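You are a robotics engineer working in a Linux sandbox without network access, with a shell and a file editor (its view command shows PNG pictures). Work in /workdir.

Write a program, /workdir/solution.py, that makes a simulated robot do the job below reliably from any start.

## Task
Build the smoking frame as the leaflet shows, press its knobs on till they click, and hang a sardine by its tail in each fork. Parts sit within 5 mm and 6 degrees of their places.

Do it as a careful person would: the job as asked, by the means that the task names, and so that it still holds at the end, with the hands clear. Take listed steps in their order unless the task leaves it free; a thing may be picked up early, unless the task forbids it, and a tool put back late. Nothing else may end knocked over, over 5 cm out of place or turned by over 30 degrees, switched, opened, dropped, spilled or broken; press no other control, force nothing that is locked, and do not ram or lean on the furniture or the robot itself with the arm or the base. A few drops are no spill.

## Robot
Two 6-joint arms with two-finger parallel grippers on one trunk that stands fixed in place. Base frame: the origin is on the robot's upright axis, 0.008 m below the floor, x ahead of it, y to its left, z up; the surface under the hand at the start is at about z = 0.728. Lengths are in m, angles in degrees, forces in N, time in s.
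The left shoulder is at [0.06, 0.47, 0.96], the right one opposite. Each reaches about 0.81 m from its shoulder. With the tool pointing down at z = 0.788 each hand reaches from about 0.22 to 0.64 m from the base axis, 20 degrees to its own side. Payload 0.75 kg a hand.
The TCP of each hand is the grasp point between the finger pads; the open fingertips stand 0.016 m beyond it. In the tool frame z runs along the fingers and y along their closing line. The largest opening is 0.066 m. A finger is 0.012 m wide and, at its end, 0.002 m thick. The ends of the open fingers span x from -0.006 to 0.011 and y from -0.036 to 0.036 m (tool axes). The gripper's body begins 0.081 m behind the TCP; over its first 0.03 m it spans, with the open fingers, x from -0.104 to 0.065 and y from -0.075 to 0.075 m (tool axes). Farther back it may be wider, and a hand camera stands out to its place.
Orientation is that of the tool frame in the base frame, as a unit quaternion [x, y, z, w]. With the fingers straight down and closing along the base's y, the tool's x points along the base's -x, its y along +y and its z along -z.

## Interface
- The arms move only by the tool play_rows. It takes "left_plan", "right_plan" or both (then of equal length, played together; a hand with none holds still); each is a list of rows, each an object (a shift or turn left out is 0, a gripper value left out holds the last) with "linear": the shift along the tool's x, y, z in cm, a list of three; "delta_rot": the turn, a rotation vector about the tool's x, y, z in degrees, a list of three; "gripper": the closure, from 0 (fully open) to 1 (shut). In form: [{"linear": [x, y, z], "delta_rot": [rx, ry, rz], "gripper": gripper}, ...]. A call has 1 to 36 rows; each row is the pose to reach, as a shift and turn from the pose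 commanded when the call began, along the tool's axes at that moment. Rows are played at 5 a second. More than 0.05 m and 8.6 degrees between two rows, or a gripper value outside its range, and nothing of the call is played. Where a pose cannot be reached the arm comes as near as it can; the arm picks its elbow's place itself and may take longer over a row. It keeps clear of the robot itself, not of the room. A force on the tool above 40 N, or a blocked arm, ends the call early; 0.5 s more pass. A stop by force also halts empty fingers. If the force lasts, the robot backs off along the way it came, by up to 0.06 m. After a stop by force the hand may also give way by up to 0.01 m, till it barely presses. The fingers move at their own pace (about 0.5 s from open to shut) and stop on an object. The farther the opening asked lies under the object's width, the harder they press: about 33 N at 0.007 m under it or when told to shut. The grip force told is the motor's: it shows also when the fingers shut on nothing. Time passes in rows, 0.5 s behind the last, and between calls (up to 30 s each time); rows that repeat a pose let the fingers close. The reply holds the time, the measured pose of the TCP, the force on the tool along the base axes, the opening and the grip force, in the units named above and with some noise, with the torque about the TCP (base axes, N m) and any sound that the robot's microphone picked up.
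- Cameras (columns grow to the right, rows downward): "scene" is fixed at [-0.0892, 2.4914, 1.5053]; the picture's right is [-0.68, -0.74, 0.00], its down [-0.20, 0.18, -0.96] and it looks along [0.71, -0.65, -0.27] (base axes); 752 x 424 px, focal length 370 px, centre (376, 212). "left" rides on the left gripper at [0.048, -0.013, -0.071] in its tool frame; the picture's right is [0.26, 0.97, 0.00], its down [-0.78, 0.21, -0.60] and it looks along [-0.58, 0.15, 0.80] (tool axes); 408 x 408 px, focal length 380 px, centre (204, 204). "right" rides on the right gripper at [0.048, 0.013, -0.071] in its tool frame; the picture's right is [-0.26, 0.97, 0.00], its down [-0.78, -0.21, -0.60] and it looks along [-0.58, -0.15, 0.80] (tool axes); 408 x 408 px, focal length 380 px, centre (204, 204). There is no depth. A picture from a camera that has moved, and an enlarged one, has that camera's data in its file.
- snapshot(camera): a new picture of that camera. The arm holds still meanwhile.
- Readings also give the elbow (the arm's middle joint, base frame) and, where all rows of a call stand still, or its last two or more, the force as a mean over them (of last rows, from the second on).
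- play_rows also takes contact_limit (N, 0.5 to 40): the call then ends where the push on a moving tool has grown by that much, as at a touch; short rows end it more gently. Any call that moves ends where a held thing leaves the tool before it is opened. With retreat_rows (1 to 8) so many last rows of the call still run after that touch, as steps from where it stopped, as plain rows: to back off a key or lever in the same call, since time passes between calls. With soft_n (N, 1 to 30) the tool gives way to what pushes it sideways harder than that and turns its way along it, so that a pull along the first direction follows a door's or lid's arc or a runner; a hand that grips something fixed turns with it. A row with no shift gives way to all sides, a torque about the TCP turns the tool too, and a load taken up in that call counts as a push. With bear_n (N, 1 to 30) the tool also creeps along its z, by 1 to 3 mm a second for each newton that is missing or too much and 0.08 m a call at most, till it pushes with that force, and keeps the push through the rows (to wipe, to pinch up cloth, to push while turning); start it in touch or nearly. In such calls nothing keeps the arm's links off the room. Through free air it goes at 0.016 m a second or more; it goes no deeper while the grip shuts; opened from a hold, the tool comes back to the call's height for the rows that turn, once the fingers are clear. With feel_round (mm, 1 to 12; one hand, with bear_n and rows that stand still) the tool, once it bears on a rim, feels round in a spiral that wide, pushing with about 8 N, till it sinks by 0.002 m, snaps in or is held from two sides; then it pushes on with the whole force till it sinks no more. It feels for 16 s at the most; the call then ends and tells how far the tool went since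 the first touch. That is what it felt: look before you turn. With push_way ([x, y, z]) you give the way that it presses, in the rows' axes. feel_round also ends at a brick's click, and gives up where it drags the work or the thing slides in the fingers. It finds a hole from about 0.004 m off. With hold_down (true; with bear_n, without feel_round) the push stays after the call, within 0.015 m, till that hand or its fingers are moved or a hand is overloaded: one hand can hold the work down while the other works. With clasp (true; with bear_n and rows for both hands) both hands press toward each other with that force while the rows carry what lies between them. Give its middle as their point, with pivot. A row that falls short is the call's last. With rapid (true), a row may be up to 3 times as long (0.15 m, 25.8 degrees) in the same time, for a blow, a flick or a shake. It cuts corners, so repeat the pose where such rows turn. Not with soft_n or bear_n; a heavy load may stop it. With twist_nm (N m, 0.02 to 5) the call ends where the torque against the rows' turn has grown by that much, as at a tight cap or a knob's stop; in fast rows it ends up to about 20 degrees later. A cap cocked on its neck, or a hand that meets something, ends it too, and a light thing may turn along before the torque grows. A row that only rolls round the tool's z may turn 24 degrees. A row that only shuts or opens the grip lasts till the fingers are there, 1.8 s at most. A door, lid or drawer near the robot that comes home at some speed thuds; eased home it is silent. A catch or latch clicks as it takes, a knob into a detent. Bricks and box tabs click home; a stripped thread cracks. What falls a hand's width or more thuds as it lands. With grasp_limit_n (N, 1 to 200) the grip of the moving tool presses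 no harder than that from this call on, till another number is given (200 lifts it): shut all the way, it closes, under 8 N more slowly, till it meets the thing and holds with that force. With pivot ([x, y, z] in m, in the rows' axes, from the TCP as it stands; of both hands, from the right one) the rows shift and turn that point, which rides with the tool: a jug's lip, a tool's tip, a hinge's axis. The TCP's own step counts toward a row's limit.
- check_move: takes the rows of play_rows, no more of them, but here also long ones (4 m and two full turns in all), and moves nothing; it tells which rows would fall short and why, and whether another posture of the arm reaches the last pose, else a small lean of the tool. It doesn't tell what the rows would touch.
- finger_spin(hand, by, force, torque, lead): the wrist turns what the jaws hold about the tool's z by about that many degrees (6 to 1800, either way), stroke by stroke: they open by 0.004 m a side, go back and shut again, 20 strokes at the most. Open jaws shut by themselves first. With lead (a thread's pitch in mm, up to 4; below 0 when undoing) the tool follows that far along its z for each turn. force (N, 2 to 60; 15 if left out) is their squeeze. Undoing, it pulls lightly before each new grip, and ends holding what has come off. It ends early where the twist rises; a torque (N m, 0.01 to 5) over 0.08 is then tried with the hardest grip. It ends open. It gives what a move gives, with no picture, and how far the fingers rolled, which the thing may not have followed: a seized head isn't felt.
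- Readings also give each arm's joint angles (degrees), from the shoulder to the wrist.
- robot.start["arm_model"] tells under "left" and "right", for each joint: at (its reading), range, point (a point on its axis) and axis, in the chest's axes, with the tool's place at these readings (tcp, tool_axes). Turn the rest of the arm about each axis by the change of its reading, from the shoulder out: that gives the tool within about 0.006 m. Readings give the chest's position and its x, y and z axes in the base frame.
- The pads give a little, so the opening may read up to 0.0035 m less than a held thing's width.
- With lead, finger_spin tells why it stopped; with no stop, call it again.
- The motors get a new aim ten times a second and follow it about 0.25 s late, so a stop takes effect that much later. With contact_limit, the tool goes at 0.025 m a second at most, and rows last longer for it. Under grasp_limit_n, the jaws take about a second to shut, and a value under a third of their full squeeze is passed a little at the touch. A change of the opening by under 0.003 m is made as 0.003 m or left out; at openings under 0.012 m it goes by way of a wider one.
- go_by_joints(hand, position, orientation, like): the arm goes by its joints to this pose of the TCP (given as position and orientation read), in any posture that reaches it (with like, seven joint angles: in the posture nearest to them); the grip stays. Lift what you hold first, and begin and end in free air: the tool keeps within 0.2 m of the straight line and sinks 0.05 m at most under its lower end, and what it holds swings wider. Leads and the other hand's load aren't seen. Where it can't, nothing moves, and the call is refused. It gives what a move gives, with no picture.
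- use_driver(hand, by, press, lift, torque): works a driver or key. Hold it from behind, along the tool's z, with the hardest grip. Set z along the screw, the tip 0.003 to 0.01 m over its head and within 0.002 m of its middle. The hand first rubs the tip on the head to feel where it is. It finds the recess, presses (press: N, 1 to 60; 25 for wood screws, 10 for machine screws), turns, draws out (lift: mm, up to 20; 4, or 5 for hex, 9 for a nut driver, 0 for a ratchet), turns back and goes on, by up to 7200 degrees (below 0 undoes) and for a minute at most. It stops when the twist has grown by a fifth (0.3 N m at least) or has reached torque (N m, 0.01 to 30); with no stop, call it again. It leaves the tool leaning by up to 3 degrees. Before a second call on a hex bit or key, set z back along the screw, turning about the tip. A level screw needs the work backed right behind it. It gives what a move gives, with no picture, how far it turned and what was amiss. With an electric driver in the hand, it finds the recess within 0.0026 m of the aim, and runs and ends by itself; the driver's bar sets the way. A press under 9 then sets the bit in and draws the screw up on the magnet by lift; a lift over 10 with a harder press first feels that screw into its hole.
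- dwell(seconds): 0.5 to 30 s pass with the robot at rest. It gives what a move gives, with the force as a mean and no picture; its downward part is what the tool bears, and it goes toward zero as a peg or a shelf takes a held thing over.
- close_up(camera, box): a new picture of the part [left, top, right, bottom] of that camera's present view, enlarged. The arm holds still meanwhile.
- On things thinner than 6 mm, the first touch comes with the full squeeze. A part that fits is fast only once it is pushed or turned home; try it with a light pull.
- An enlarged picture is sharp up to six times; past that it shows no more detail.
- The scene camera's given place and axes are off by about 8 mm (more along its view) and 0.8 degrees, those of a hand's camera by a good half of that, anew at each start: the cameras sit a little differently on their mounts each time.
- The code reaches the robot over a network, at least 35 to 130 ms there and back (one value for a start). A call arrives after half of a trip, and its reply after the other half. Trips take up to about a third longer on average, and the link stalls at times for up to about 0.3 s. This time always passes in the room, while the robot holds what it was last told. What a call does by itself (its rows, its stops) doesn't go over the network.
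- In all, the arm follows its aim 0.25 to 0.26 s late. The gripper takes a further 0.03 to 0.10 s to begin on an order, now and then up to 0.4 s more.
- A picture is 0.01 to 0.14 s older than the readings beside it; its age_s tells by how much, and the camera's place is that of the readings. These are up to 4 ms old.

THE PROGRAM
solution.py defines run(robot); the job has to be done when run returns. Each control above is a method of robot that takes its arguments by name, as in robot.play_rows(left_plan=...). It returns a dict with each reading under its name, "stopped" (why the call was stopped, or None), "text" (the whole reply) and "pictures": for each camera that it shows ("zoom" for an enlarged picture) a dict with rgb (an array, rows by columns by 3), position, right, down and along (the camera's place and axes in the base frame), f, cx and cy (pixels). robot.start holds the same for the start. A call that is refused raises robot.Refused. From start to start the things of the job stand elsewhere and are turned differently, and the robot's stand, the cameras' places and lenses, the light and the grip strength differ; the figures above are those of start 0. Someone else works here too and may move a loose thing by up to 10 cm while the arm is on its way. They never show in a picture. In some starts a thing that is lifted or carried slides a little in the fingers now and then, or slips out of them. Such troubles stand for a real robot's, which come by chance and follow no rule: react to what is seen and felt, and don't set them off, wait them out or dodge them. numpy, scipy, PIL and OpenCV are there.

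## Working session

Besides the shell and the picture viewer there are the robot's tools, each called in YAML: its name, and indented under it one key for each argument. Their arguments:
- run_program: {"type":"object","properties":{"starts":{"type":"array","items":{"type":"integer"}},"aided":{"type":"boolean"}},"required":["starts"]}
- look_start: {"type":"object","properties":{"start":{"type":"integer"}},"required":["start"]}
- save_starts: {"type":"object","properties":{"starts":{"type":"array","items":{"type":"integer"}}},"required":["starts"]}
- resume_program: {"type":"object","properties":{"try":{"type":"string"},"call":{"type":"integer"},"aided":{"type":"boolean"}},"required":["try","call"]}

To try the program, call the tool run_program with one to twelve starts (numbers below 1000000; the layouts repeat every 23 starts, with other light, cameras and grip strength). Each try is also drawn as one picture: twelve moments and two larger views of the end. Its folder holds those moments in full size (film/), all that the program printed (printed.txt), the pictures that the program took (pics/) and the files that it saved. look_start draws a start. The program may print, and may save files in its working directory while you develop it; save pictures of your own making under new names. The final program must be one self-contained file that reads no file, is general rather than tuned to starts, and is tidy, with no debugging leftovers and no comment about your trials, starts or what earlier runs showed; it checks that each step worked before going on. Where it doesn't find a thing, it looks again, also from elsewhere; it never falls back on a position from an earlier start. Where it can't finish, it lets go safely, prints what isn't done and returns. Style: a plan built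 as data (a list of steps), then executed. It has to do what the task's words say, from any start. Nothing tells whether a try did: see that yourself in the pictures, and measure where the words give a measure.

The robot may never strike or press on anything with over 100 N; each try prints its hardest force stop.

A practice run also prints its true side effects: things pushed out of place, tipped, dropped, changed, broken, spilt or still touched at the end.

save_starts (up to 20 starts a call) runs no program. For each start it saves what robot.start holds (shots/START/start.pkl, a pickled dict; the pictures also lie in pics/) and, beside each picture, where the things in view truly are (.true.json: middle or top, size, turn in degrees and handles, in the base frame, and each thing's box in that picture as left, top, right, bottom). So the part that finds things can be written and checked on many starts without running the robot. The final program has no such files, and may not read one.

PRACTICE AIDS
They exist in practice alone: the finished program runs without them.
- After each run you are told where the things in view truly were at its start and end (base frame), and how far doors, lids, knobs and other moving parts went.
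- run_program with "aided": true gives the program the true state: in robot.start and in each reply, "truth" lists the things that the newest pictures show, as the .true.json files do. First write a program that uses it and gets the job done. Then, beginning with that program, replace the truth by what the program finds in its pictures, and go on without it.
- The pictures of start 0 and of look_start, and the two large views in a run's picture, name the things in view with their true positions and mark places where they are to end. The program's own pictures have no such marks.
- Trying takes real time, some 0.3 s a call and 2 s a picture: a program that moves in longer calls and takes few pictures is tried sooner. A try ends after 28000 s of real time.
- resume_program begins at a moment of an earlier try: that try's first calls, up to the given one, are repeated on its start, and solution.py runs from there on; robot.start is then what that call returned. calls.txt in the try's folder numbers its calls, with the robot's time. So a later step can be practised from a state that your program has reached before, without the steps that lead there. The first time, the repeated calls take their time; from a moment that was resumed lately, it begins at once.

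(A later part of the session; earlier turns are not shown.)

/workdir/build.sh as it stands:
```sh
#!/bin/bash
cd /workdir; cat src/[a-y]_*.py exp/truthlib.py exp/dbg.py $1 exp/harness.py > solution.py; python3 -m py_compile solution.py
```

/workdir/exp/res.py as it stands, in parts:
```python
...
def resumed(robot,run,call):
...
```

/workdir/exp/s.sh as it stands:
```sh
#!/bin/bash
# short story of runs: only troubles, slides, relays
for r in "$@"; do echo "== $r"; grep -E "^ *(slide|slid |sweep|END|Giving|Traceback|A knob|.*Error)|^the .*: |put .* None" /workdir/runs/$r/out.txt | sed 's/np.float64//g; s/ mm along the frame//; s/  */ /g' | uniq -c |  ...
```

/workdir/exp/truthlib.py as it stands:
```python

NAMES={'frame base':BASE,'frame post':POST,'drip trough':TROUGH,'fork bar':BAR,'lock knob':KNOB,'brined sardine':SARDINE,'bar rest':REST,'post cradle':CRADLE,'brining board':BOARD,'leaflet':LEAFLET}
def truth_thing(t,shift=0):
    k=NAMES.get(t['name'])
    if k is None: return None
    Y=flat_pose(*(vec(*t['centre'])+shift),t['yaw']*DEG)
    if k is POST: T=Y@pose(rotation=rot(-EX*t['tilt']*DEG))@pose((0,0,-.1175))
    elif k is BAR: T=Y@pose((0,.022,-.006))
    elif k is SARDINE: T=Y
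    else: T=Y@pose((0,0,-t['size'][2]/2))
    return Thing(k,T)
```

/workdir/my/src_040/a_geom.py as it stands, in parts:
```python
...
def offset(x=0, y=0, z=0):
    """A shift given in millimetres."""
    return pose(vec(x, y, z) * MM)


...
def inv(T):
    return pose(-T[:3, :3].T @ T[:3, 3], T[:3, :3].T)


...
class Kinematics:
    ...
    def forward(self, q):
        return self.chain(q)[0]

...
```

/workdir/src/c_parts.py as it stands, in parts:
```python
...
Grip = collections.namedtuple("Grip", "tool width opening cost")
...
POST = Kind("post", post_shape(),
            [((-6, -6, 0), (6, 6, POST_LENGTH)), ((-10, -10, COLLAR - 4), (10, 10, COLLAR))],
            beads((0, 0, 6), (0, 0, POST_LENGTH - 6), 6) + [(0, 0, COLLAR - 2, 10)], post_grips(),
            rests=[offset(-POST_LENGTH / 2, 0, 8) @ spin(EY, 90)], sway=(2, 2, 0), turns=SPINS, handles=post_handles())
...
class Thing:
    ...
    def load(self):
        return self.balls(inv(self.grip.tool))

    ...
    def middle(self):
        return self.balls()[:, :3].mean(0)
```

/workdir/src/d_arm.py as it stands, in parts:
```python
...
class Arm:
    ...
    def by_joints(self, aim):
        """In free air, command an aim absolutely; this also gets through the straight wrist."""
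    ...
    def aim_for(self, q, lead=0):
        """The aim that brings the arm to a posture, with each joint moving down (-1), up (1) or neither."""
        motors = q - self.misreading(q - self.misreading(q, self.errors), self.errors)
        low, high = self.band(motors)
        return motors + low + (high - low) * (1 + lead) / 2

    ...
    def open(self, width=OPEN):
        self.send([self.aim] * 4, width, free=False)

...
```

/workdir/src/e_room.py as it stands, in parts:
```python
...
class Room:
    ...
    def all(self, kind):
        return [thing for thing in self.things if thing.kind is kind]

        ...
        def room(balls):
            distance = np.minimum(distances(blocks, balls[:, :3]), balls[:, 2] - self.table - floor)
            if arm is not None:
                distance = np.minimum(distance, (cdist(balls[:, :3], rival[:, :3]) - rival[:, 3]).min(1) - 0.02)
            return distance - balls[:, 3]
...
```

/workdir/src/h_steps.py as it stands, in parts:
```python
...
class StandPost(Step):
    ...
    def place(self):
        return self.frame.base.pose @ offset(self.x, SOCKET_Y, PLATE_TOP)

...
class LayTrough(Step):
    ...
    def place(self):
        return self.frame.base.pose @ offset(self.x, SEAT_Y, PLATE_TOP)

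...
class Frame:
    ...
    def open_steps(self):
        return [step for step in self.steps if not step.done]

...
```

```bash
cd /workdir; head -30 runs/045_start26/out.txt | cut -c1-170; exp/s.sh 046_start57 | cut -c1-150
```

```text
the post at -190 mm along the frame try 0.5 call 0
the post at -190 mm along the frame: a move was refused: row 10 steps farther than a row can; nothing moved
the post at -190 mm along the frame try 1.5 call 1
the post at -190 mm along the frame: a move was refused: row 10 steps farther than a row can; nothing moved
the post at -190 mm along the frame try 2.5 call 2
the post at -190 mm along the frame: a move was refused: row 10 steps farther than a row can; nothing moved
the post at -190 mm along the frame try 3.5 call 3
the post at -190 mm along the frame: a move was refused: row 10 steps farther than a row can; nothing moved
the post at -190 mm along the frame try 4.5 call 4
the post at -190 mm along the frame: a move was refused: row 10 steps farther than a row can; nothing moved
the post at -190 mm along the frame try 5.5 call 5
the post at -190 mm along the frame: a move was refused: row 10 steps farther than a row can; nothing moved
the post at -190 mm along the frame try 6.5 call 6
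the post at -190 mm along the frame: a move was refused: row 10 steps farther than a row can; nothing moved
the post at -190 mm along the frame try 7.5 call 7
the post at -190 mm along the frame: a move was refused: row 10 steps farther than a row can; nothing moved
the post at -190 mm along the frame try 8.5 call 8
the post at -190 mm along the frame: a move was refused: row 10 steps farther than a row can; nothing moved
the post at -190 mm along the frame try 9.5 call 9
the post at -190 mm along the frame: a move was refused: row 10 steps farther than a row can; nothing moved
the post at -190 mm along the frame try 10.5 call 10
the post at -190 mm along the frame: a move was refused: row 10 steps farther than a row can; nothing moved
the post at -190 mm along the frame try 11.5 call 11
the post at -190 mm along the frame: a move was refused: row 10 steps farther than a row can; nothing moved
the post at -190 mm along the frame try 12.5 call 12
the post at -190 mm along the frame: a move was refused: row 10 steps farther than a row can; nothing moved
the post at -190 mm along the frame try 13.5 call 13
the post at -190 mm along the frame: a move was refused: row 10 steps farther than a row can; nothing moved
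Giving up: the post at -190 mm along the frame keeps failing
END 16 cpu 36
== 046_start57
 slide right post 32.4 [-6. -2. 57.] [-60. -0.] [ 19. 56. 74. -85. -33. 63.] call 0
 slid [0.5243 0.0376 0.7227] -104.41474839406797
 sweep 3 36
 sweep 3 43
 sweep 6 57
 slide right sardine 4.3 [-32. -1. 12.] [16.249 -7.2856] [ 18. 66. 40. -16. 67. -84.] call 381
 slid [ 0.5989 -0.3595 0.7427] -71.91051839243838
 sweep 4 413
 slide right sardine 8.8 [51. -2. 17.] [-52.548 9.7891] [ 6. 68. 49. -128. -23. 126.] call 463
 slid [ 0.662 -0.2944 0.7347] -131.68225296379208
 sweep 5 508
 put 29 right None call 514
END 619 cpu 157
```

```bash
cd /workdir; grep -n "state" -B3 -A6 exp/dbg.py | cut -c1-260; python3 - <<'E'
import pickle
log=pickle.load(open('/workdir/runs/044_start26/log.pkl','rb'))
print([e['n'] for e in log if e['name']=='note' and 'state' in e['kw']][-12:])
E
```

```text
29-    ps=_sweep(self,*a);self.robot.note(sweep=[p.n for p in ps]);print('  sweep',len(ps),self.robot.n);return ps
30-Lookout.sweep=sweep
31-_attempt=Job.attempt
32:def state(J):
33-    R=J.room;ix=lambda t:R.things.index(t) if t else None
34:    J.eyes.robot.note(state=[(t.kind.name,t.pose,t.grip and tuple(t.grip)) for t in R.things],mat=R.mat,unknown=R.unknown,table=R.table,daylight=J.eyes.daylight,steps=[ix(s.thing) for s in J.frame.steps],
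35-        arms={a.side:dict(errors=a.errors,aim=a.aim,command=a.command,command_known=a.command_known,band_shift=a.band_shift.copy(),motors=a.motors,width=a.width,held=ix(a.held)) for a in R.arms})
36-def attempt(self,step):
37:    state(self);_attempt(self,step)
38-Job.attempt=attempt
39-_clr=Job.clear
40-def clear(self,step):
41:    state(self);_clr(self,step)
42-Job.clear=clear
43-_clear=Job.clear_hands
44-def clear_hands(self):
45:    _clear(self);state(self);print('END',self.eyes.robot.n,'cpu',round(time.process_time()))
46-Job.clear_hands=clear_hands
[396, 425, 461, 503, 555, 599, 602, 675, 718, 718, 721, 1041]
```

```bash
cd /workdir; cat > exp/go26.py <<'E'
_run0=run
def run(robot):
    global Job
    J=resumed(robot,'044_start26',753);Job=lambda robot:J
    l,r=J.room.arms
    for a in (l,r): a.aim=a.motors;a.command=a.nominal.forward(a.motors)
    r.by_joints(r.aim_for(r.q))
    post=min(J.room.all(POST),key=lambda t:t.middle[1]);st=J.frame.open_steps()[0]
    post.grip=Grip(inv(st.place()@offset(z=27))@l.tool,0.012,0.026,0);l.held=post
    _run0(robot)
E
./build.sh "exp/res.py exp/go26.py"
```

```text
(no output)
```

resume_program:
  try: "044_start26"
  call: 753
  aided: true

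```text
start 26: the program ran to its end; ended at 3900 s after 845 calls; force stops 0; side effects: none; picture: runs/047_start26/film.png
truly, at the start (base frame, m): frame base middle [0.595, 0.345, 0.747], turned -92.0 degrees; frame post middle [0.386, 0.708, 0.746], turned -8.0 degrees; drip trough middle [0.479, 0.452, 0.74], turned -88.0 degrees; frame post middle [0.339, 0.012, 0.746], turned -171.0 degrees; drip trough middle [0.46, 0.232, 0.74], turned 78.0 degrees; fork bar middle [0.37, 0.348, 0.748], turned -93.0 degrees; brined sardine middle [0.537, 0.716, 0.747], turned 79.0 degrees; brined sardine middle [0.601, 0.7, 0.747], turned 74.0 degrees; brined sardine middle [0.665, 0.684, 0.747], turned 77.0 degrees; brined sardine middle [0.486, -0.002, 0.747], turned -92.0 degrees; brined sardine middle [0.624, -0.034, 0.747], turned 104.0 degrees; brined sardine middle [0.766, 0.012, 0.737], turned -75.0 degrees; lock knob middle [0.438, 0.623, 0.744], turned -92.0 degrees; lock knob middle [0.416, 0.082, 0.744], turned 147.0 degrees; post cradle middle [0.336, 0.024, 0.737], turned -81.0 degrees; bar rest middle [0.39, 0.347, 0.735], turned -93.0 degrees
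truly, at the end (base frame, m): frame base middle [0.595, 0.345, 0.747], turned -92.0 degrees; frame post middle [0.62, 0.155, 0.854], turned 159.0 degrees; drip trough middle [0.581, 0.26, 0.748], turned 88.0 degrees; frame post middle [0.632, 0.534, 0.854], turned 168.0 degrees; drip trough middle [0.588, 0.43, 0.748], turned 88.0 degrees; fork bar middle [0.602, 0.346, 0.951], turned -92.0 degrees; brined sardine middle [0.614, 0.374, 0.882], turned -44.0 degrees; brined sardine middle [0.61, 0.258, 0.882], turned 29.0 degrees; brined sardine middle [0.617, 0.49, 0.882], turned 46.0 degrees; brined sardine middle [0.612, 0.316, 0.882], turned -31.0 degrees; brined sardine middle [0.615, 0.432, 0.882], turned 21.0 degrees; brined sardine middle [0.602, 0.201, 0.883], turned 175.0 degrees; lock knob middle [0.618, 0.155, 0.97], turned -110.0 degrees; lock knob middle [0.63, 0.534, 0.97], turned -111.0 degrees
```

```bash
cd /workdir; head -32 runs/047_start26/out.txt | cut -c1-170; exp/s.sh 047_start26 | cut -c1-150; cp -r src my/src_047; ./build.sh exp/none.py
```

```text
the post at -190 mm along the frame try 0.5 call 1
    fit 8 anchor [ 0.8  1.  -0.5 -0.   0.  -0. ] 0.79
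    fit 8 post [-0.4 -0.3 22.3 -6.9 -0.1  0. ] 0.85
  sits [-0.4 -0.3 22.3 -6.9 -0.1  0. ]
the post at -190 mm along the frame: it sits askew
the post at -190 mm along the frame try 1.5 call 8
    fit 14 post [-0.7 -0.3  0.8  0.  -0.  -0.9] 0.64
    settle 1 0.87
    settle 0 0.83
    shut 10.9
  put -190.0 left (np.float64(0.4), array([  2.,  32., 105.,  66., -29., -46.])) call 19
    fit 32 anchor [-0.7 -3.1 -4.1 -0.  -0.  -0.1] 0.82
    fit 32 post [ 3.2  1.8  1.4  0.2 -0.5 -0.2] 0.82
  hover off 3.2 0.3
    settle 2 0.52
   lag -0.2 [ 0.3 -0.4  0.2] [-3.  -0.2  1.3]
   lag -1.0 [ 0.4 -0.4  1. ] [ 2.3 -0.9 -0.4]
   lag 0.8 [ 0.2  0.1 -0.8] [-0.3  0.8  1.4]
    fit 43 anchor [-2.5  0.9  0.2 -0.  -0.  -0.1] 0.83
    fit 43 post [-0.8  0.2 -0.1 -0.2 -0.6  0.4] 0.8
  end off 1.7 [1.7442 0.9473]
    fit 55 anchor [-0.9  1.2  0.6 -0.   0.   0.1] 0.8
    fit 55 post [-0.8  0.1  1.2 -0.1  0.1  0. ] 0.81
  sits [-0.8  0.1  1.2 -0.1  0.1  0. ]
the post at +190 mm along the frame try 0.5 call 55
    fit 61 post [-0.1 -0.2 -0.4 -0.   0.  -0.3] 0.81
    settle 1 0.69
    settle 0 0.16
    shut 11.2
  put 190.0 left (np.float64(0.2), array([ 27.,  50.,  97.,  -5., -57.,   3.])) call 66
    fit 76 anchor [ 2.4  4.4  3.  -0.   0.   0.1] 0.85
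    fit 76 post [-0.   0.6  2.6  0.  -0.3 -0.2] 0.55
== 047_start26
the post at -190: it sits askew
 put -87 right None call 479
 put -87 right None call 548
 put -87 left None call 619
 slide PUSH right sardine 5.5 [-24. -9. 31.] [36. 66. 46. 4. 24. -5.] call 670
 sweep 6 693
 sweep 5 705
 put -87 right None call 713
END 845 cpu 202
```

run_program:
  starts: [88,107,121,122,2003,2104,3001,3002,3003]
  aided: true

```text
start 88: the program ran to its end; ended at 2146 s after 988 calls; force stops 0; side effects: none; picture: runs/048_start88/film.png
truly, at the start (base frame, m): frame base middle [0.576, 0.139, 0.74], turned -91.0 degrees; frame post middle [0.346, 0.477, 0.739], turned 6.0 degrees; drip trough middle [0.453, 0.26, 0.734], turned -91.0 degrees; frame post middle [0.366, -0.205, 0.739], turned 175.0 degrees; drip trough middle [0.458, 0.008, 0.734], turned -87.0 degrees; fork bar middle [0.365, 0.138, 0.741], turned -90.0 degrees; brined sardine middle [0.499, 0.505, 0.741], turned 89.0 degrees; brined sardine middle [0.565, 0.5, 0.741], turned 84.0 degrees; brined sardine middle [0.68, 0.433, 0.731], turned -95.0 degrees; brined sardine middle [0.525, -0.294, 0.741], turned -130.0 degrees; brined sardine middle [0.643, -0.235, 0.741], turned -103.0 degrees; brined sardine middle [0.733, -0.237, 0.741], turned -124.0 degrees; lock knob middle [0.421, 0.411, 0.737], turned 118.0 degrees; lock knob middle [0.491, -0.148, 0.737], turned -64.0 degrees; bar rest middle [0.385, 0.138, 0.729], turned -90.0 degrees; post cradle middle [0.366, -0.193, 0.731], turned -95.0 degrees
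truly, at the end (base frame, m): frame base middle [0.576, 0.139, 0.74], turned -91.0 degrees; frame post middle [0.611, 0.328, 0.847], turned 179.0 degrees; drip trough middle [0.568, 0.225, 0.742], turned -92.0 degrees; drip trough middle [0.563, 0.054, 0.742], turned -91.0 degrees; fork bar middle [0.583, 0.139, 0.945], turned -91.0 degrees; brined sardine middle [0.595, 0.226, 0.876], turned -115.0 degrees; brined sardine middle [0.597, 0.284, 0.876], turned -47.0 degrees; brined sardine middle [0.593, 0.11, 0.876], turned -129.0 degrees; brined sardine middle [0.59, -0.006, 0.876], turned -115.0 degrees; brined sardine middle [0.594, 0.168, 0.876], turned 93.0 degrees; brined sardine middle [0.587, 0.052, 0.876], turned 132.0 degrees; lock knob middle [0.609, 0.328, 0.964], turned 177.0 degrees

start 107: the program ran to its end; ended at 2085 s after 914 calls; force stops 0; side effects: none; picture: runs/048_start107/film.png
truly, at the start (base frame, m): frame base middle [0.535, -0.064, 0.742], turned -83.0 degrees; frame post middle [0.287, 0.284, 0.741], turned 6.0 degrees; drip trough middle [0.415, 0.023, 0.735], turned -87.0 degrees; frame post middle [0.327, -0.449, 0.741], turned -171.0 degrees; drip trough middle [0.415, -0.179, 0.735], turned -95.0 degrees; fork bar middle [0.315, -0.069, 0.743], turned -87.0 degrees; brined sardine middle [0.407, 0.289, 0.743], turned 94.0 degrees; brined sardine middle [0.494, 0.289, 0.743], turned 88.0 degrees; brined sardine middle [0.606, 0.302, 0.735], turned 91.0 degrees; brined sardine middle [0.47, -0.409, 0.743], turned -84.0 degrees; brined sardine middle [0.536, -0.406, 0.743], turned -89.0 degrees; brined sardine middle [0.75, -0.363, 0.733], turned 116.0 degrees; lock knob middle [0.352, 0.191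, 0.739], turned -95.0 degrees; lock knob middle [0.384, -0.323, 0.739], turned -119.0 degrees; post cradle middle [0.324, -0.436, 0.732], turned -81.0 degrees; bar rest middle [0.335, -0.068, 0.73], turned -87.0 degrees
truly, at the end (base frame, m): frame base middle [0.488, -0.056, 0.742], turned -96.0 degrees; drip trough middle [0.489, 0.029, 0.743], turned -96.0 degrees; frame post middle [0.497, -0.248, 0.849], turned -11.0 degrees; drip trough middle [0.47, -0.141, 0.743], turned -96.0 degrees; fork bar middle [0.495, -0.057, 0.947], turned -96.0 degrees; brined sardine middle [0.515, 0.028, 0.878], turned -14.0 degrees; brined sardine middle [0.521, 0.086, 0.878], turned -7.0 degrees; brined sardine middle [0.504, -0.029, 0.878], turned -34.0 degrees; brined sardine middle [0.489, -0.202, 0.878], turned 13.0 degrees; brined sardine middle [0.502, -0.087, 0.878], turned -8.0 degrees; brined sardine middle [0.492, -0.144, 0.878], turned -28.0 degrees; lock knob middle [0.538, 0.129, 0.966], turned -155.0 degrees; lock knob middle [0.496, -0.248, 0.966], turned -55.0 degrees

start 121: the program ran to its end; ended at 1771 s after 803 calls; force stops 0; side effects: none; picture: runs/048_start121/film.png
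truly, at the start (base frame, m): frame base middle [0.524, -0.001, 0.731], turned -87.0 degrees; frame post middle [0.261, 0.377, 0.731], turned 7.0 degrees; drip trough middle [0.396, 0.124, 0.725], turned -100.0 degrees; frame post middle [0.311, -0.386, 0.731], turned -170.0 degrees; drip trough middle [0.41, -0.116, 0.725], turned -82.0 degrees; fork bar middle [0.293, -0.003, 0.732], turned -88.0 degrees; brined sardine middle [0.422, 0.333, 0.732], turned 98.0 degrees; brined sardine middle [0.488, 0.339, 0.732], turned 93.0 degrees; brined sardine middle [0.554, 0.344, 0.732], turned 96.0 degrees; brined sardine middle [0.497, -0.391, 0.732], turned -73.0 degrees; brined sardine middle [0.561, -0.375, 0.732], turned -78.0 degrees; brined sardine middle [0.716, -0.385, 0.726], turned -14.0 degrees; lock knob middle [0.335, 0.302, 0.728], turned -68.0 degrees; lock knob middle [0.371, -0.285, 0.728], turned -151.0 degrees; bar rest middle [0.314, -0.002, 0.72], turned -88.0 degrees; brining board middle [0.488, 0.337, 0.718], turned -85.0 degrees
truly, at the end (base frame, m): frame base middle [0.489, -0.001, 0.731], turned -97.0 degrees; frame post middle [0.543, 0.184, 0.838], turned 131.0 degrees; drip trough middle [0.489, 0.086, 0.733], turned -97.0 degrees; frame post middle [0.497, -0.193, 0.838], turned 9.0 degrees; drip trough middle [0.47, -0.085, 0.733], turned -97.0 degrees; fork bar middle [0.496, -0.002, 0.936], turned -97.0 degrees; brined sardine middle [0.507, 0.026, 0.867], turned -22.0 degrees; brined sardine middle [0.512, 0.084, 0.867], turned 10.0 degrees; brined sardine middle [0.52, 0.141, 0.867], turned -7.0 degrees; brined sardine middle [0.484, -0.146, 0.867], turned -19.0 degrees; brined sardine middle [0.49, -0.089, 0.867], turned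 -1.0 degrees; brined sardine middle [0.497, -0.031, 0.867], turned 2.0 degrees; lock knob middle [0.541, 0.184, 0.955], turned 11.0 degrees

start 122: the program ran to its end; ended at 1839 s after 807 calls; force stops 0; side effects: none; picture: runs/048_start122/film.png
truly, at the start (base frame, m): frame base middle [0.481, -0.141, 0.743], turned -83.0 degrees; frame post middle [0.226, 0.226, 0.742], turned 4.0 degrees; drip trough middle [0.346, 0.014, 0.736], turned -87.0 degrees; frame post middle [0.264, -0.508, 0.742], turned -171.0 degrees; drip trough middle [0.361, -0.253, 0.736], turned -90.0 degrees; fork bar middle [0.254, -0.134, 0.744], turned -89.0 degrees; brined sardine middle [0.409, 0.231, 0.743], turned 101.0 degrees; brined sardine middle [0.475, 0.24, 0.743], turned 96.0 degrees; brined sardine middle [0.54, 0.249, 0.743], turned 99.0 degrees; brined sardine middle [0.437, -0.565, 0.743], turned 119.0 degrees; brined sardine middle [0.497, -0.516, 0.743], turned -75.0 degrees; brined sardine middle [0.56, -0.496, 0.743], turned -72.0 degrees; lock knob middle [0.32, 0.209, 0.74], turned -87.0 degrees; lock knob middle [0.321, -0.371, 0.74], turned -100.0 degrees; bar rest middle [0.275, -0.133, 0.731], turned -89.0 degrees; brining board middle [0.496, -0.514, 0.729], turned -73.0 degrees
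truly, at the end (base frame, m): frame base middle [0.481, -0.141, 0.743], turned -83.0 degrees; frame post middle [0.489, 0.052, 0.85], turned 127.0 degrees; drip trough middle [0.461, -0.056, 0.744], turned -84.0 degrees; frame post middle [0.534, -0.326, 0.85], turned 27.0 degrees; drip trough middle [0.481, -0.226, 0.744], turned -83.0 degrees; fork bar middle [0.487, -0.14, 0.948], turned -83.0 degrees; brined sardine middle [0.495, -0.11, 0.879], turned 72.0 degrees; brined sardine middle [0.488, -0.052, 0.879], turned -43.0 degrees; brined sardine middle [0.481, 0.005, 0.879], turned 66.0 degrees; brined sardine middle [0.508, -0.225, 0.879], turned -71.0 degrees; brined sardine middle [0.501, -0.168, 0.879], turned 35.0 degrees; lock knob middle [0.488, 0.052, 0.966], turned -11.0 degrees; lock knob middle [0.532, -0.326, 0.966], turned -7.0 degrees

start 2003: the program ran to its end; ended at 716 s after 322 calls; force stops 0; side effects: none; picture: runs/048_start2003/film.png
truly, at the start (base frame, m): frame base middle [0.601, -0.027, 0.74], turned 97.0 degrees; frame post middle [0.363, 0.35, 0.739], turned -11.0 degrees; drip trough middle [0.466, 0.079, 0.734], turned -88.0 degrees; frame post middle [0.366, -0.352, 0.739], turned 175.0 degrees; drip trough middle [0.469, -0.103, 0.734], turned -93.0 degrees; fork bar middle [0.375, -0.012, 0.741], turned -91.0 degrees; brined sardine middle [0.519, 0.351, 0.741], turned 76.0 degrees; brined sardine middle [0.587, 0.334, 0.741], turned 85.0 degrees; brined sardine middle [0.653, 0.331, 0.741], turned 88.0 degrees; brined sardine middle [0.528, -0.446, 0.741], turned -98.0 degrees; brined sardine middle [0.616, -0.438, 0.741], turned 98.0 degrees; brined sardine middle [0.713, -0.418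, 0.735], turned 96.0 degrees; lock knob middle [0.432, 0.247, 0.737], turned -82.0 degrees; lock knob middle [0.43, -0.251, 0.737], turned -102.0 degrees; bar rest middle [0.395, -0.012, 0.729], turned -91.0 degrees; post cradle middle [0.366, -0.339, 0.731], turned -95.0 degrees
truly, at the end (base frame, m): frame base middle [0.567, -0.032, 0.74], turned 87.0 degrees; frame post middle [0.545, 0.159, 0.847], turned 156.0 degrees; drip trough middle [0.58, 0.056, 0.745], turned -93.0 degrees; frame post middle [0.525, -0.22, 0.847], turned -9.0 degrees; drip trough middle [0.571, -0.119, 0.742], turned -93.0 degrees; fork bar middle [0.375, -0.012, 0.741], turned -91.0 degrees; brined sardine middle [0.519, 0.351, 0.741], turned 76.0 degrees; brined sardine middle [0.587, 0.334, 0.741], turned 85.0 degrees; brined sardine middle [0.653, 0.331, 0.741], turned 88.0 degrees; brined sardine middle [0.528, -0.446, 0.741], turned -98.0 degrees; brined sardine middle [0.616, -0.438, 0.741], turned 98.0 degrees; brined sardine middle [0.713, -0.418, 0.735], turned 96.0 degrees; lock knob middle [0.432, 0.247, 0.737], turned -82.0 degrees; lock knob middle [0.43, -0.251, 0.737], turned -102.0 degrees

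start 2104: the program ran to its end; ended at 2425 s after 1098 calls; force stops 0; side effects: none; picture: runs/048_start2104/film.png
truly, at the start (base frame, m): frame base middle [0.608, 0.034, 0.743], turned -89.0 degrees; frame post middle [0.35, 0.364, 0.742], turned 8.0 degrees; drip trough middle [0.486, 0.097, 0.737], turned -87.0 degrees; frame post middle [0.404, -0.344, 0.742], turned 156.0 degrees; drip trough middle [0.774, -0.041, 0.737], turned 84.0 degrees; fork bar middle [0.385, 0.013, 0.744], turned -89.0 degrees; brined sardine middle [0.494, 0.405, 0.744], turned 84.0 degrees; brined sardine middle [0.559, 0.394, 0.744], turned 79.0 degrees; brined sardine middle [0.624, 0.436, 0.744], turned 78.0 degrees; brined sardine middle [0.61, -0.379, 0.744], turned -67.0 degrees; brined sardine middle [0.672, -0.356, 0.744], turned -72.0 degrees; brined sardine middle [0.794, -0.295, 0.737], turned -133.0 degrees; lock knob middle [0.447, 0.208, 0.74], turned 90.0 degrees; lock knob middle [0.506, -0.076, 0.74], turned -128.0 degrees; post cradle middle [0.408, -0.333, 0.734], turned -114.0 degrees; bar rest middle [0.405, 0.014, 0.732], turned -89.0 degrees
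truly, at the end (base frame, m): frame base middle [0.574, 0.035, 0.743], turned -79.0 degrees; frame post middle [0.568, 0.227, 0.85], turned 176.0 degrees; drip trough middle [0.549, 0.117, 0.745], turned -79.0 degrees; drip trough middle [0.581, -0.05, 0.745], turned -79.0 degrees; fork bar middle [0.58, 0.036, 0.948], turned -79.0 degrees; brined sardine middle [0.585, 0.067, 0.879], turned -152.0 degrees; brined sardine middle [0.564, 0.181, 0.879], turned -151.0 degrees; brined sardine middle [0.569, 0.122, 0.88], turned 171.0 degrees; brined sardine middle [0.607, -0.047, 0.879], turned -145.0 degrees; brined sardine middle [0.596, 0.01, 0.879], turned -151.0 degrees; lock knob middle [0.567, 0.227, 0.967], turned 135.0 degrees; lock knob middle [0.638, -0.146, 0.967], turned -116.0 degrees

start 3001: the program ran to its end; ended at 1965 s after 846 calls; force stops 0; side effects: none; picture: runs/048_start3001/film.png
truly, at the start (base frame, m): frame base middle [0.458, 0.032, 0.737], turned -89.0 degrees; drip trough middle [0.336, 0.095, 0.731], turned -87.0 degrees; frame post middle [0.254, -0.347, 0.737], turned 156.0 degrees; drip trough middle [0.624, -0.043, 0.731], turned 84.0 degrees; fork bar middle [0.235, 0.011, 0.738], turned -89.0 degrees; brined sardine middle [0.344, 0.402, 0.738], turned 84.0 degrees; brined sardine middle [0.409, 0.392, 0.738], turned 79.0 degrees; brined sardine middle [0.474, 0.433, 0.738], turned 78.0 degrees; brined sardine middle [0.46, -0.381, 0.738], turned -67.0 degrees; brined sardine middle [0.522, -0.359, 0.738], turned -72.0 degrees; brined sardine middle [0.644, -0.297, 0.731], turned -133.0 degrees; lock knob middle [0.297, 0.205, 0.734], turned 90.0 degrees; lock knob middle [0.356, -0.078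, 0.734], turned -128.0 degrees; post cradle middle [0.259, -0.335, 0.728], turned -114.0 degrees; brining board middle [0.521, -0.357, 0.724], turned -70.0 degrees; brining board middle [0.409, 0.39, 0.724], turned -99.0 degrees
truly, at the end (base frame, m): frame base middle [0.458, 0.032, 0.737], turned -89.0 degrees; frame post middle [0.486, 0.222, 0.844], turned 98.0 degrees; drip trough middle [0.448, 0.118, 0.739], turned -89.0 degrees; drip trough middle [0.45, -0.054, 0.739], turned 90.0 degrees; fork bar middle [0.465, 0.032, 0.942], turned -89.0 degrees; brined sardine middle [0.471, 0.061, 0.874], turned 147.0 degrees; brined sardine middle [0.474, 0.119, 0.873], turned 47.0 degrees; brined sardine middle [0.473, 0.177, 0.873], turned 65.0 degrees; brined sardine middle [0.476, -0.055, 0.873], turned -11.0 degrees; brined sardine middle [0.477, -0.113, 0.873], turned -43.0 degrees; brined sardine middle [0.473, 0.003, 0.873], turned 89.0 degrees; lock knob middle [0.485, 0.222, 0.961], turned 100.0 degrees

start 3002: the program ran to its end; ended at 1763 s after 815 calls; force stops 0; side effects: none; picture: runs/048_start3002/film.png
truly, at the start (base frame, m): frame base middle [0.543, -0.019, 0.729], turned -96.0 degrees; frame post middle [0.336, 0.375, 0.729], turned -1.0 degrees; drip trough middle [0.406, 0.123, 0.723], turned -91.0 degrees; frame post middle [0.249, -0.354, 0.729], turned 172.0 degrees; drip trough middle [0.399, -0.146, 0.723], turned -105.0 degrees; fork bar middle [0.307, 0.001, 0.731], turned -94.0 degrees; brined sardine middle [0.505, 0.346, 0.73], turned 83.0 degrees; brined sardine middle [0.57, 0.335, 0.73], turned 78.0 degrees; brined sardine middle [0.635, 0.323, 0.73], turned 81.0 degrees; brined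 sardine middle [0.385, -0.426, 0.73], turned 96.0 degrees; brined sardine middle [0.476, -0.376, 0.73], turned -100.0 degrees; brined sardine middle [0.679, -0.391, 0.72], turned -133.0 degrees; lock knob middle [0.396, 0.314, 0.726], turned -135.0 degrees; bar rest middle [0.327, 0.0, 0.718], turned -94.0 degrees; post cradle middle [0.25, -0.342, 0.72], turned -98.0 degrees; brining board middle [0.476, -0.375, 0.716], turned -98.0 degrees
truly, at the end (base frame, m): frame base middle [0.489, -0.025, 0.729], turned -80.0 degrees; frame post middle [0.485, 0.168, 0.836], turned 175.0 degrees; drip trough middle [0.465, 0.059, 0.731], turned -80.0 degrees; frame post middle [0.552, -0.206, 0.836], turned 50.0 degrees; drip trough middle [0.493, -0.112, 0.731], turned -80.0 degrees; fork bar middle [0.495, -0.023, 0.934], turned -80.0 degrees; brined sardine middle [0.478, 0.121, 0.865], turned 145.0 degrees; brined sardine middle [0.499, 0.007, 0.865], turned -180.0 degrees; brined sardine middle [0.489, 0.064, 0.865], turned 89.0 degrees; brined sardine middle [0.519, -0.107, 0.865], turned 177.0 degrees; brined sardine middle [0.504, -0.051, 0.866], turned 179.0 degrees; brined sardine middle [0.529, -0.164, 0.865], turned -10.0 degrees; lock knob middle [0.551, -0.207, 0.953], turned -14.0 degrees

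start 3003: the program ran to its end; ended at 1747 s after 783 calls; force stops 0; side effects: none; picture: runs/048_start3003/film.png
truly, at the start (base frame, m): frame base middle [0.518, 0.094, 0.74], turned -97.0 degrees; frame post middle [0.313, 0.488, 0.74], turned -9.0 degrees; drip trough middle [0.389, 0.265, 0.734], turned -92.0 degrees; frame post middle [0.34, -0.304, 0.74], turned -177.0 degrees; drip trough middle [0.401, 0.022, 0.734], turned -92.0 degrees; fork bar middle [0.278, 0.131, 0.741], turned -96.0 degrees; brined sardine middle [0.452, 0.461, 0.741], turned 87.0 degrees; brined sardine middle [0.518, 0.454, 0.741], turned 82.0 degrees; brined sardine middle [0.633, 0.491, 0.734], turned -102.0 degrees; brined sardine middle [0.45, -0.236, 0.741], turned -93.0 degrees; brined sardine middle [0.515, -0.243, 0.741], turned -98.0 degrees; brined sardine middle [0.651, -0.249, 0.734], turned -151.0 degrees; lock knob middle [0.376, 0.421, 0.737], turned -136.0 degrees; lock knob middle [0.367, -0.146, 0.737], turned 103.0 degrees; bar rest middle [0.298, 0.129, 0.729], turned -96.0 degrees; post cradle middle [0.339, -0.291, 0.731], turned -87.0 degrees
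truly, at the end (base frame, m): frame base middle [0.518, 0.094, 0.74], turned -97.0 degrees; frame post middle [0.573, 0.279, 0.847], turned 173.0 degrees; drip trough middle [0.518, 0.181, 0.742], turned -97.0 degrees; drip trough middle [0.496, 0.01, 0.742], turned -97.0 degrees; fork bar middle [0.524, 0.093, 0.945], turned -97.0 degrees; brined sardine middle [0.553, 0.236, 0.876], turned -6.0 degrees; brined sardine middle [0.529, 0.064, 0.876], turned -7.0 degrees; brined sardine middle [0.509, 0.008, 0.877], turned -3.0 degrees; brined sardine middle [0.539, 0.121, 0.876], turned -9.0 degrees; lock knob middle [0.571, 0.279, 0.964], turned -73.0 degrees
```

```bash
cd /workdir; exp/s.sh 048_start{88,107,121,122,2003,2104,3001,3002,3003} | grep -v "sweep\|slid \[" | cut -c1-150; for r in runs/048_start*; do head -1 $r/out.txt | cut -c1-125; done; grep -n "trough at" -A30 runs/048_start2003/out.txt | tail -62 | cut -c1-150 | head -50
```

```text
== 048_start88
 slide left sardine 6.6 [42. -3. 15.] [ 15.8194 -15.1897] [ 2. 63. 49. 19. 54. 76.] call 651
 slide right sardine 3.1 [45. -2. 12.] [-28.6424 -0.0778] [ 12. 55. 68. 32. 38. -61.] call 747
 put -29 right None call 785
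 slide right sardine 5.6 [48. -1. 15.] [-39.7653 8.8536] [ 11. 65. 53. 41. 30. -47.] call 839
 put 87 right None call 894
END 988 cpu 290
== 048_start107
 slide right post 18.9 [-6. -2. 57.] [-60. -0.] [ 16. 42. 107. -36. -32. 21.] call 277
the sardine at -145: stopped in row 6 (left hand): the held thing left the tool; the commanded pose is now the measured one
 slide left sardine 5.1 [51. 7. 7.] [ 49.1001 -14.1217] [-1. 53. 79. 57. 50. 79.] call 664
 put -29 left None call 697
 slide PUSH right sardine 5.4 [-19. -9. 31.] [ 7. 67. 45. 2. 27. -3.] call 755
 slide right sardine 5.0 [-21. 1. 11.] [13.1457 -7.711 ] [ 10. 67. 41. -16. 64. -90.] call 796
END 914 cpu 312
== 048_start121
 slide right post 19.0 [-7. 0. 57.] [-60. 0.] [ 27. 44. 106. -12. -30. 7.] call 283
 put 29 right None call 691
END 803 cpu 231
== 048_start122
 put -87 left None call 511
 put -87 left None call 524
END 807 cpu 252
== 048_start2003
 slide right post 9.2 [-5. -4. 57.] [-60. -0.] [ 13. 47. 96. -72. -39. 42.] call 210
the trough at +86: it sits askew
     13 the trough at +86: no hand can bring it
Giving up: the trough at +86 keeps failing
END 322 cpu 128
== 048_start2104
 slide RAKE right trough 5.2 [array([ 0.707, -0.118, 0.93 ]), array([ 0.707, -0.118, 0.87 ]), array([ 0.652, -0.213, 0.87 ]), arra
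 slide RAKE right trough 3.7 [array([ 0.671, -0.185, 0.907]), array([ 0.671, -0.185, 0.847]), array([ 0.633, -0.217, 0.847]), arra
 slide RAKE right trough 3.6 [array([ 0.651, -0.198, 0.907]), array([ 0.651, -0.198, 0.847]), array([ 0.642, -0.247, 0.847]), arra
 slide left post 42.6 [-6. 2. 57.] [-60. 0.] [ 13. 50. 87. -71. -33. 48.] call 459
 slide right sardine 3.8 [-70. -5. 11.] [30.201 -7.6414] [ 25. 59. 59. -34. 51. -86.] call 846
 put 87 right None call 885
 slide right sardine 12.6 [50. -3. 13.] [-53.2544 1.6871] [ 8. 68. 50. -137. -18. 128.] call 942
END 1098 cpu 287
== 048_start3001
the fork bar at +0: stopped in row 9 (left hand): the held thing left the tool; the commanded pose is now the measured one
the sardine at -29: it does not go in
 put -29 left None call 724
END 846 cpu 265
== 048_start3002
 slide left post 22.1 [-7. 0. 57.] [-60. 0.] [ 27. 47. 98. -17. -26. 11.] call 300
END 815 cpu 237
== 048_start3003
 put -29 right None call 608
 slide left sardine 4.6 [-75. -7. 9.] [ 0.2843 -35.3431] [-11. 56. 63. 9. 47. 62.] call 664
END 783 cpu 252
[0.5 0.6 0.5 0.8 0.9 0.7 0.6 0.7 0.5 0.5 0.4 0.7 0.4 0.6 1.3 0.6 0.5 0.3 0.4 0.2 0.5 0.3 0.6 0.5] [ 0.5336 -0.0658  0.723 ] -
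[0.4 0.4 0.7 0.9 0.7 0.7 0.5 0.3 0.5 0.8 0.7 0.6 0.3 0.5 0.3 0.5 0.5 0.4 0.4 1.3 0.8 0.3 0.6 0.4] [ 0.5241 -0.0014  0.7119] -
[0.5 0.6 0.5 1.  0.5 0.3 0.9 0.7 0.9 0.3 0.4 0.5 1.  0.5 0.7 0.4 0.6 0.8 0.6 0.7 0.6 0.9 0.4 0.2] [ 0.4798 -0.1416  0.7225] -
[0.4 0.5 0.5 0.5 0.2 0.7 0.7 0.7 0.7 0.4 0.5 0.8 0.8 0.4 0.6 0.8 0.7 1.6 1.4 1.  0.4 0.3 0.5 0.3] [ 0.6003 -0.03    0.7231] 9
[0.3 0.3 0.6 0.3 0.9 0.3 0.5 0.5 0.5 0.3 0.4 0.8 0.9 0.5 0.7 0.4 0.5 0.4 0.5 0.6 0.4 0.6 0.7 0.4] [0.6082 0.0342 0.7233] -89.
[1.  0.7 0.9 0.5 0.5 1.9 0.5 0.7 0.4 0.6 1.3 0.3 1.3 0.5 0.4 0.3 0.5 0.8 0.6 0.3 0.8 1.1 1.  1. ] [0.4577 0.0317 0.7168] -89.
[0.2 0.4 0.6 0.6 1.  0.6 0.2 0.7 1.4 0.7 0.9 0.7 0.4 0.3 0.8 0.2 0.3 0.4 0.6 0.6 0.3 0.4 0.5 0.6] [ 0.5419 -0.016   0.7103] -
[0.6 0.5 0.6 0.8 0.8 1.1 0.5 1.  0.3 0.5 1.3 0.9 0.7 0.4 0.7 0.7 1.  0.7 0.5 0.5 0.5 0.5 0.9 0.4] [0.521  0.0954 0.7198] -97.
[0.5 0.5 0.8 0.6 0.5 0.5 0.6 1.  1.  0.5 1.1 0.5 0.8 1.3 0.9 0.3 0.9 1.6 0.7 0.6 0.8 0.6 0.3 0.5] [0.5856 0.1387 0.7196] -91.
102-    fit 279 trough [ 0.3  1.9  0.6  0.4 -0.1  0. ] 0.86
103-  sits [ 0.3  1.9  0.6  0.4 -0.1  0. ]
104:the trough at +86 mm along the frame try 0.5 call 279
105-    fit 284 trough [-0.3 -0.4 -0.3 -0.   0.  -0.1] 0.84
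106-    settle 2 0.3
107-    settle 1 0.78
108-    shut 53.3
109-  put 86.0 left (np.float64(6.2), array([ 42.,  63.,  47.,  -4.,  42., -53.])) call 291
110-    fit 298 anchor [ 2.1  0.1  0.7 -0.   0.  -0. ] 0.62
111-    fit 298 trough [-2.8  0.1 -0.4  0.8 -0.4 -0.3] 0.72
112-  hover off 7.3 0.7
113-    settle 0 0.73
114-   lag 2.7 [-0.1 -0.5 -2.7] [-3.   2.4  5.8]
115-    fit 305 anchor [ 1.  -1.7  0.7  0.   0.  -0. ] 0.6
116-    fit 305 trough [ 2.2  0.4  0.1 -0.   2.2  0.1] 0.75
117-  end off 4.0 [2.6252 2.4057]
118-    fit 316 anchor [ 0.5 -1.1  0.4  0.   0.  -0.4] 0.64
119-    fit 316 trough [ 3.1  0.5  3.   0.1 -2.4  0.7] 0.84
120-  sits [ 3.1  0.5  3.   0.1 -2.4  0.7]
121:the trough at +86 mm along the frame: it sits askew
122:the trough at +86 mm along the frame try 1.5 call 316
123:the trough at +86 mm along the frame: no hand can bring it
124:the trough at +86 mm along the frame try 2.5 call 316
125:the trough at +86 mm along the frame: no hand can bring it
126:the trough at +86 mm along the frame try 3.5 call 316
127:the trough at +86 mm along the frame: no hand can bring it
128:the trough at +86 mm along the frame try 4.5 call 316
129:the trough at +86 mm along the frame: no hand can bring it
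130:the trough at +86 mm along the frame try 5.5 call 316
131:the trough at +86 mm along the frame: no hand can bring it
132:the trough at +86 mm along the frame try 6.5 call 316
133:the trough at +86 mm along the frame: no hand can bring it
134:the trough at +86 mm along the frame try 7.5 call 316
135:the trough at +86 mm along the frame: no hand can bring it
136:the trough at +86 mm along the frame try 8.5 call 316
137:the trough at +86 mm along the frame: no hand can bring it
138:the trough at +86 mm along the frame try 9.5 call 316
139:the trough at +86 mm along the frame: no hand can bring it
140:the trough at +86 mm along the frame try 10.5 call 316
141:the trough at +86 mm along the frame: no hand can bring it
142:the trough at +86 mm along the frame try 11.5 call 316
143:the trough at +86 mm along the frame: no hand can bring it
144:the trough at +86 mm along the frame try 12.5 call 316
145:the trough at +86 mm along the frame: no hand can bring it
146:the trough at +86 mm along the frame try 13.5 call 316
147:the trough at +86 mm along the frame: no hand can bring it
148:Giving up: the trough at +86 mm along the frame keeps failing
149-END 322 cpu 128
150:Not done: the trough at +86 mm along the frame
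151-Not done: the fork bar at +0 mm along the frame
```

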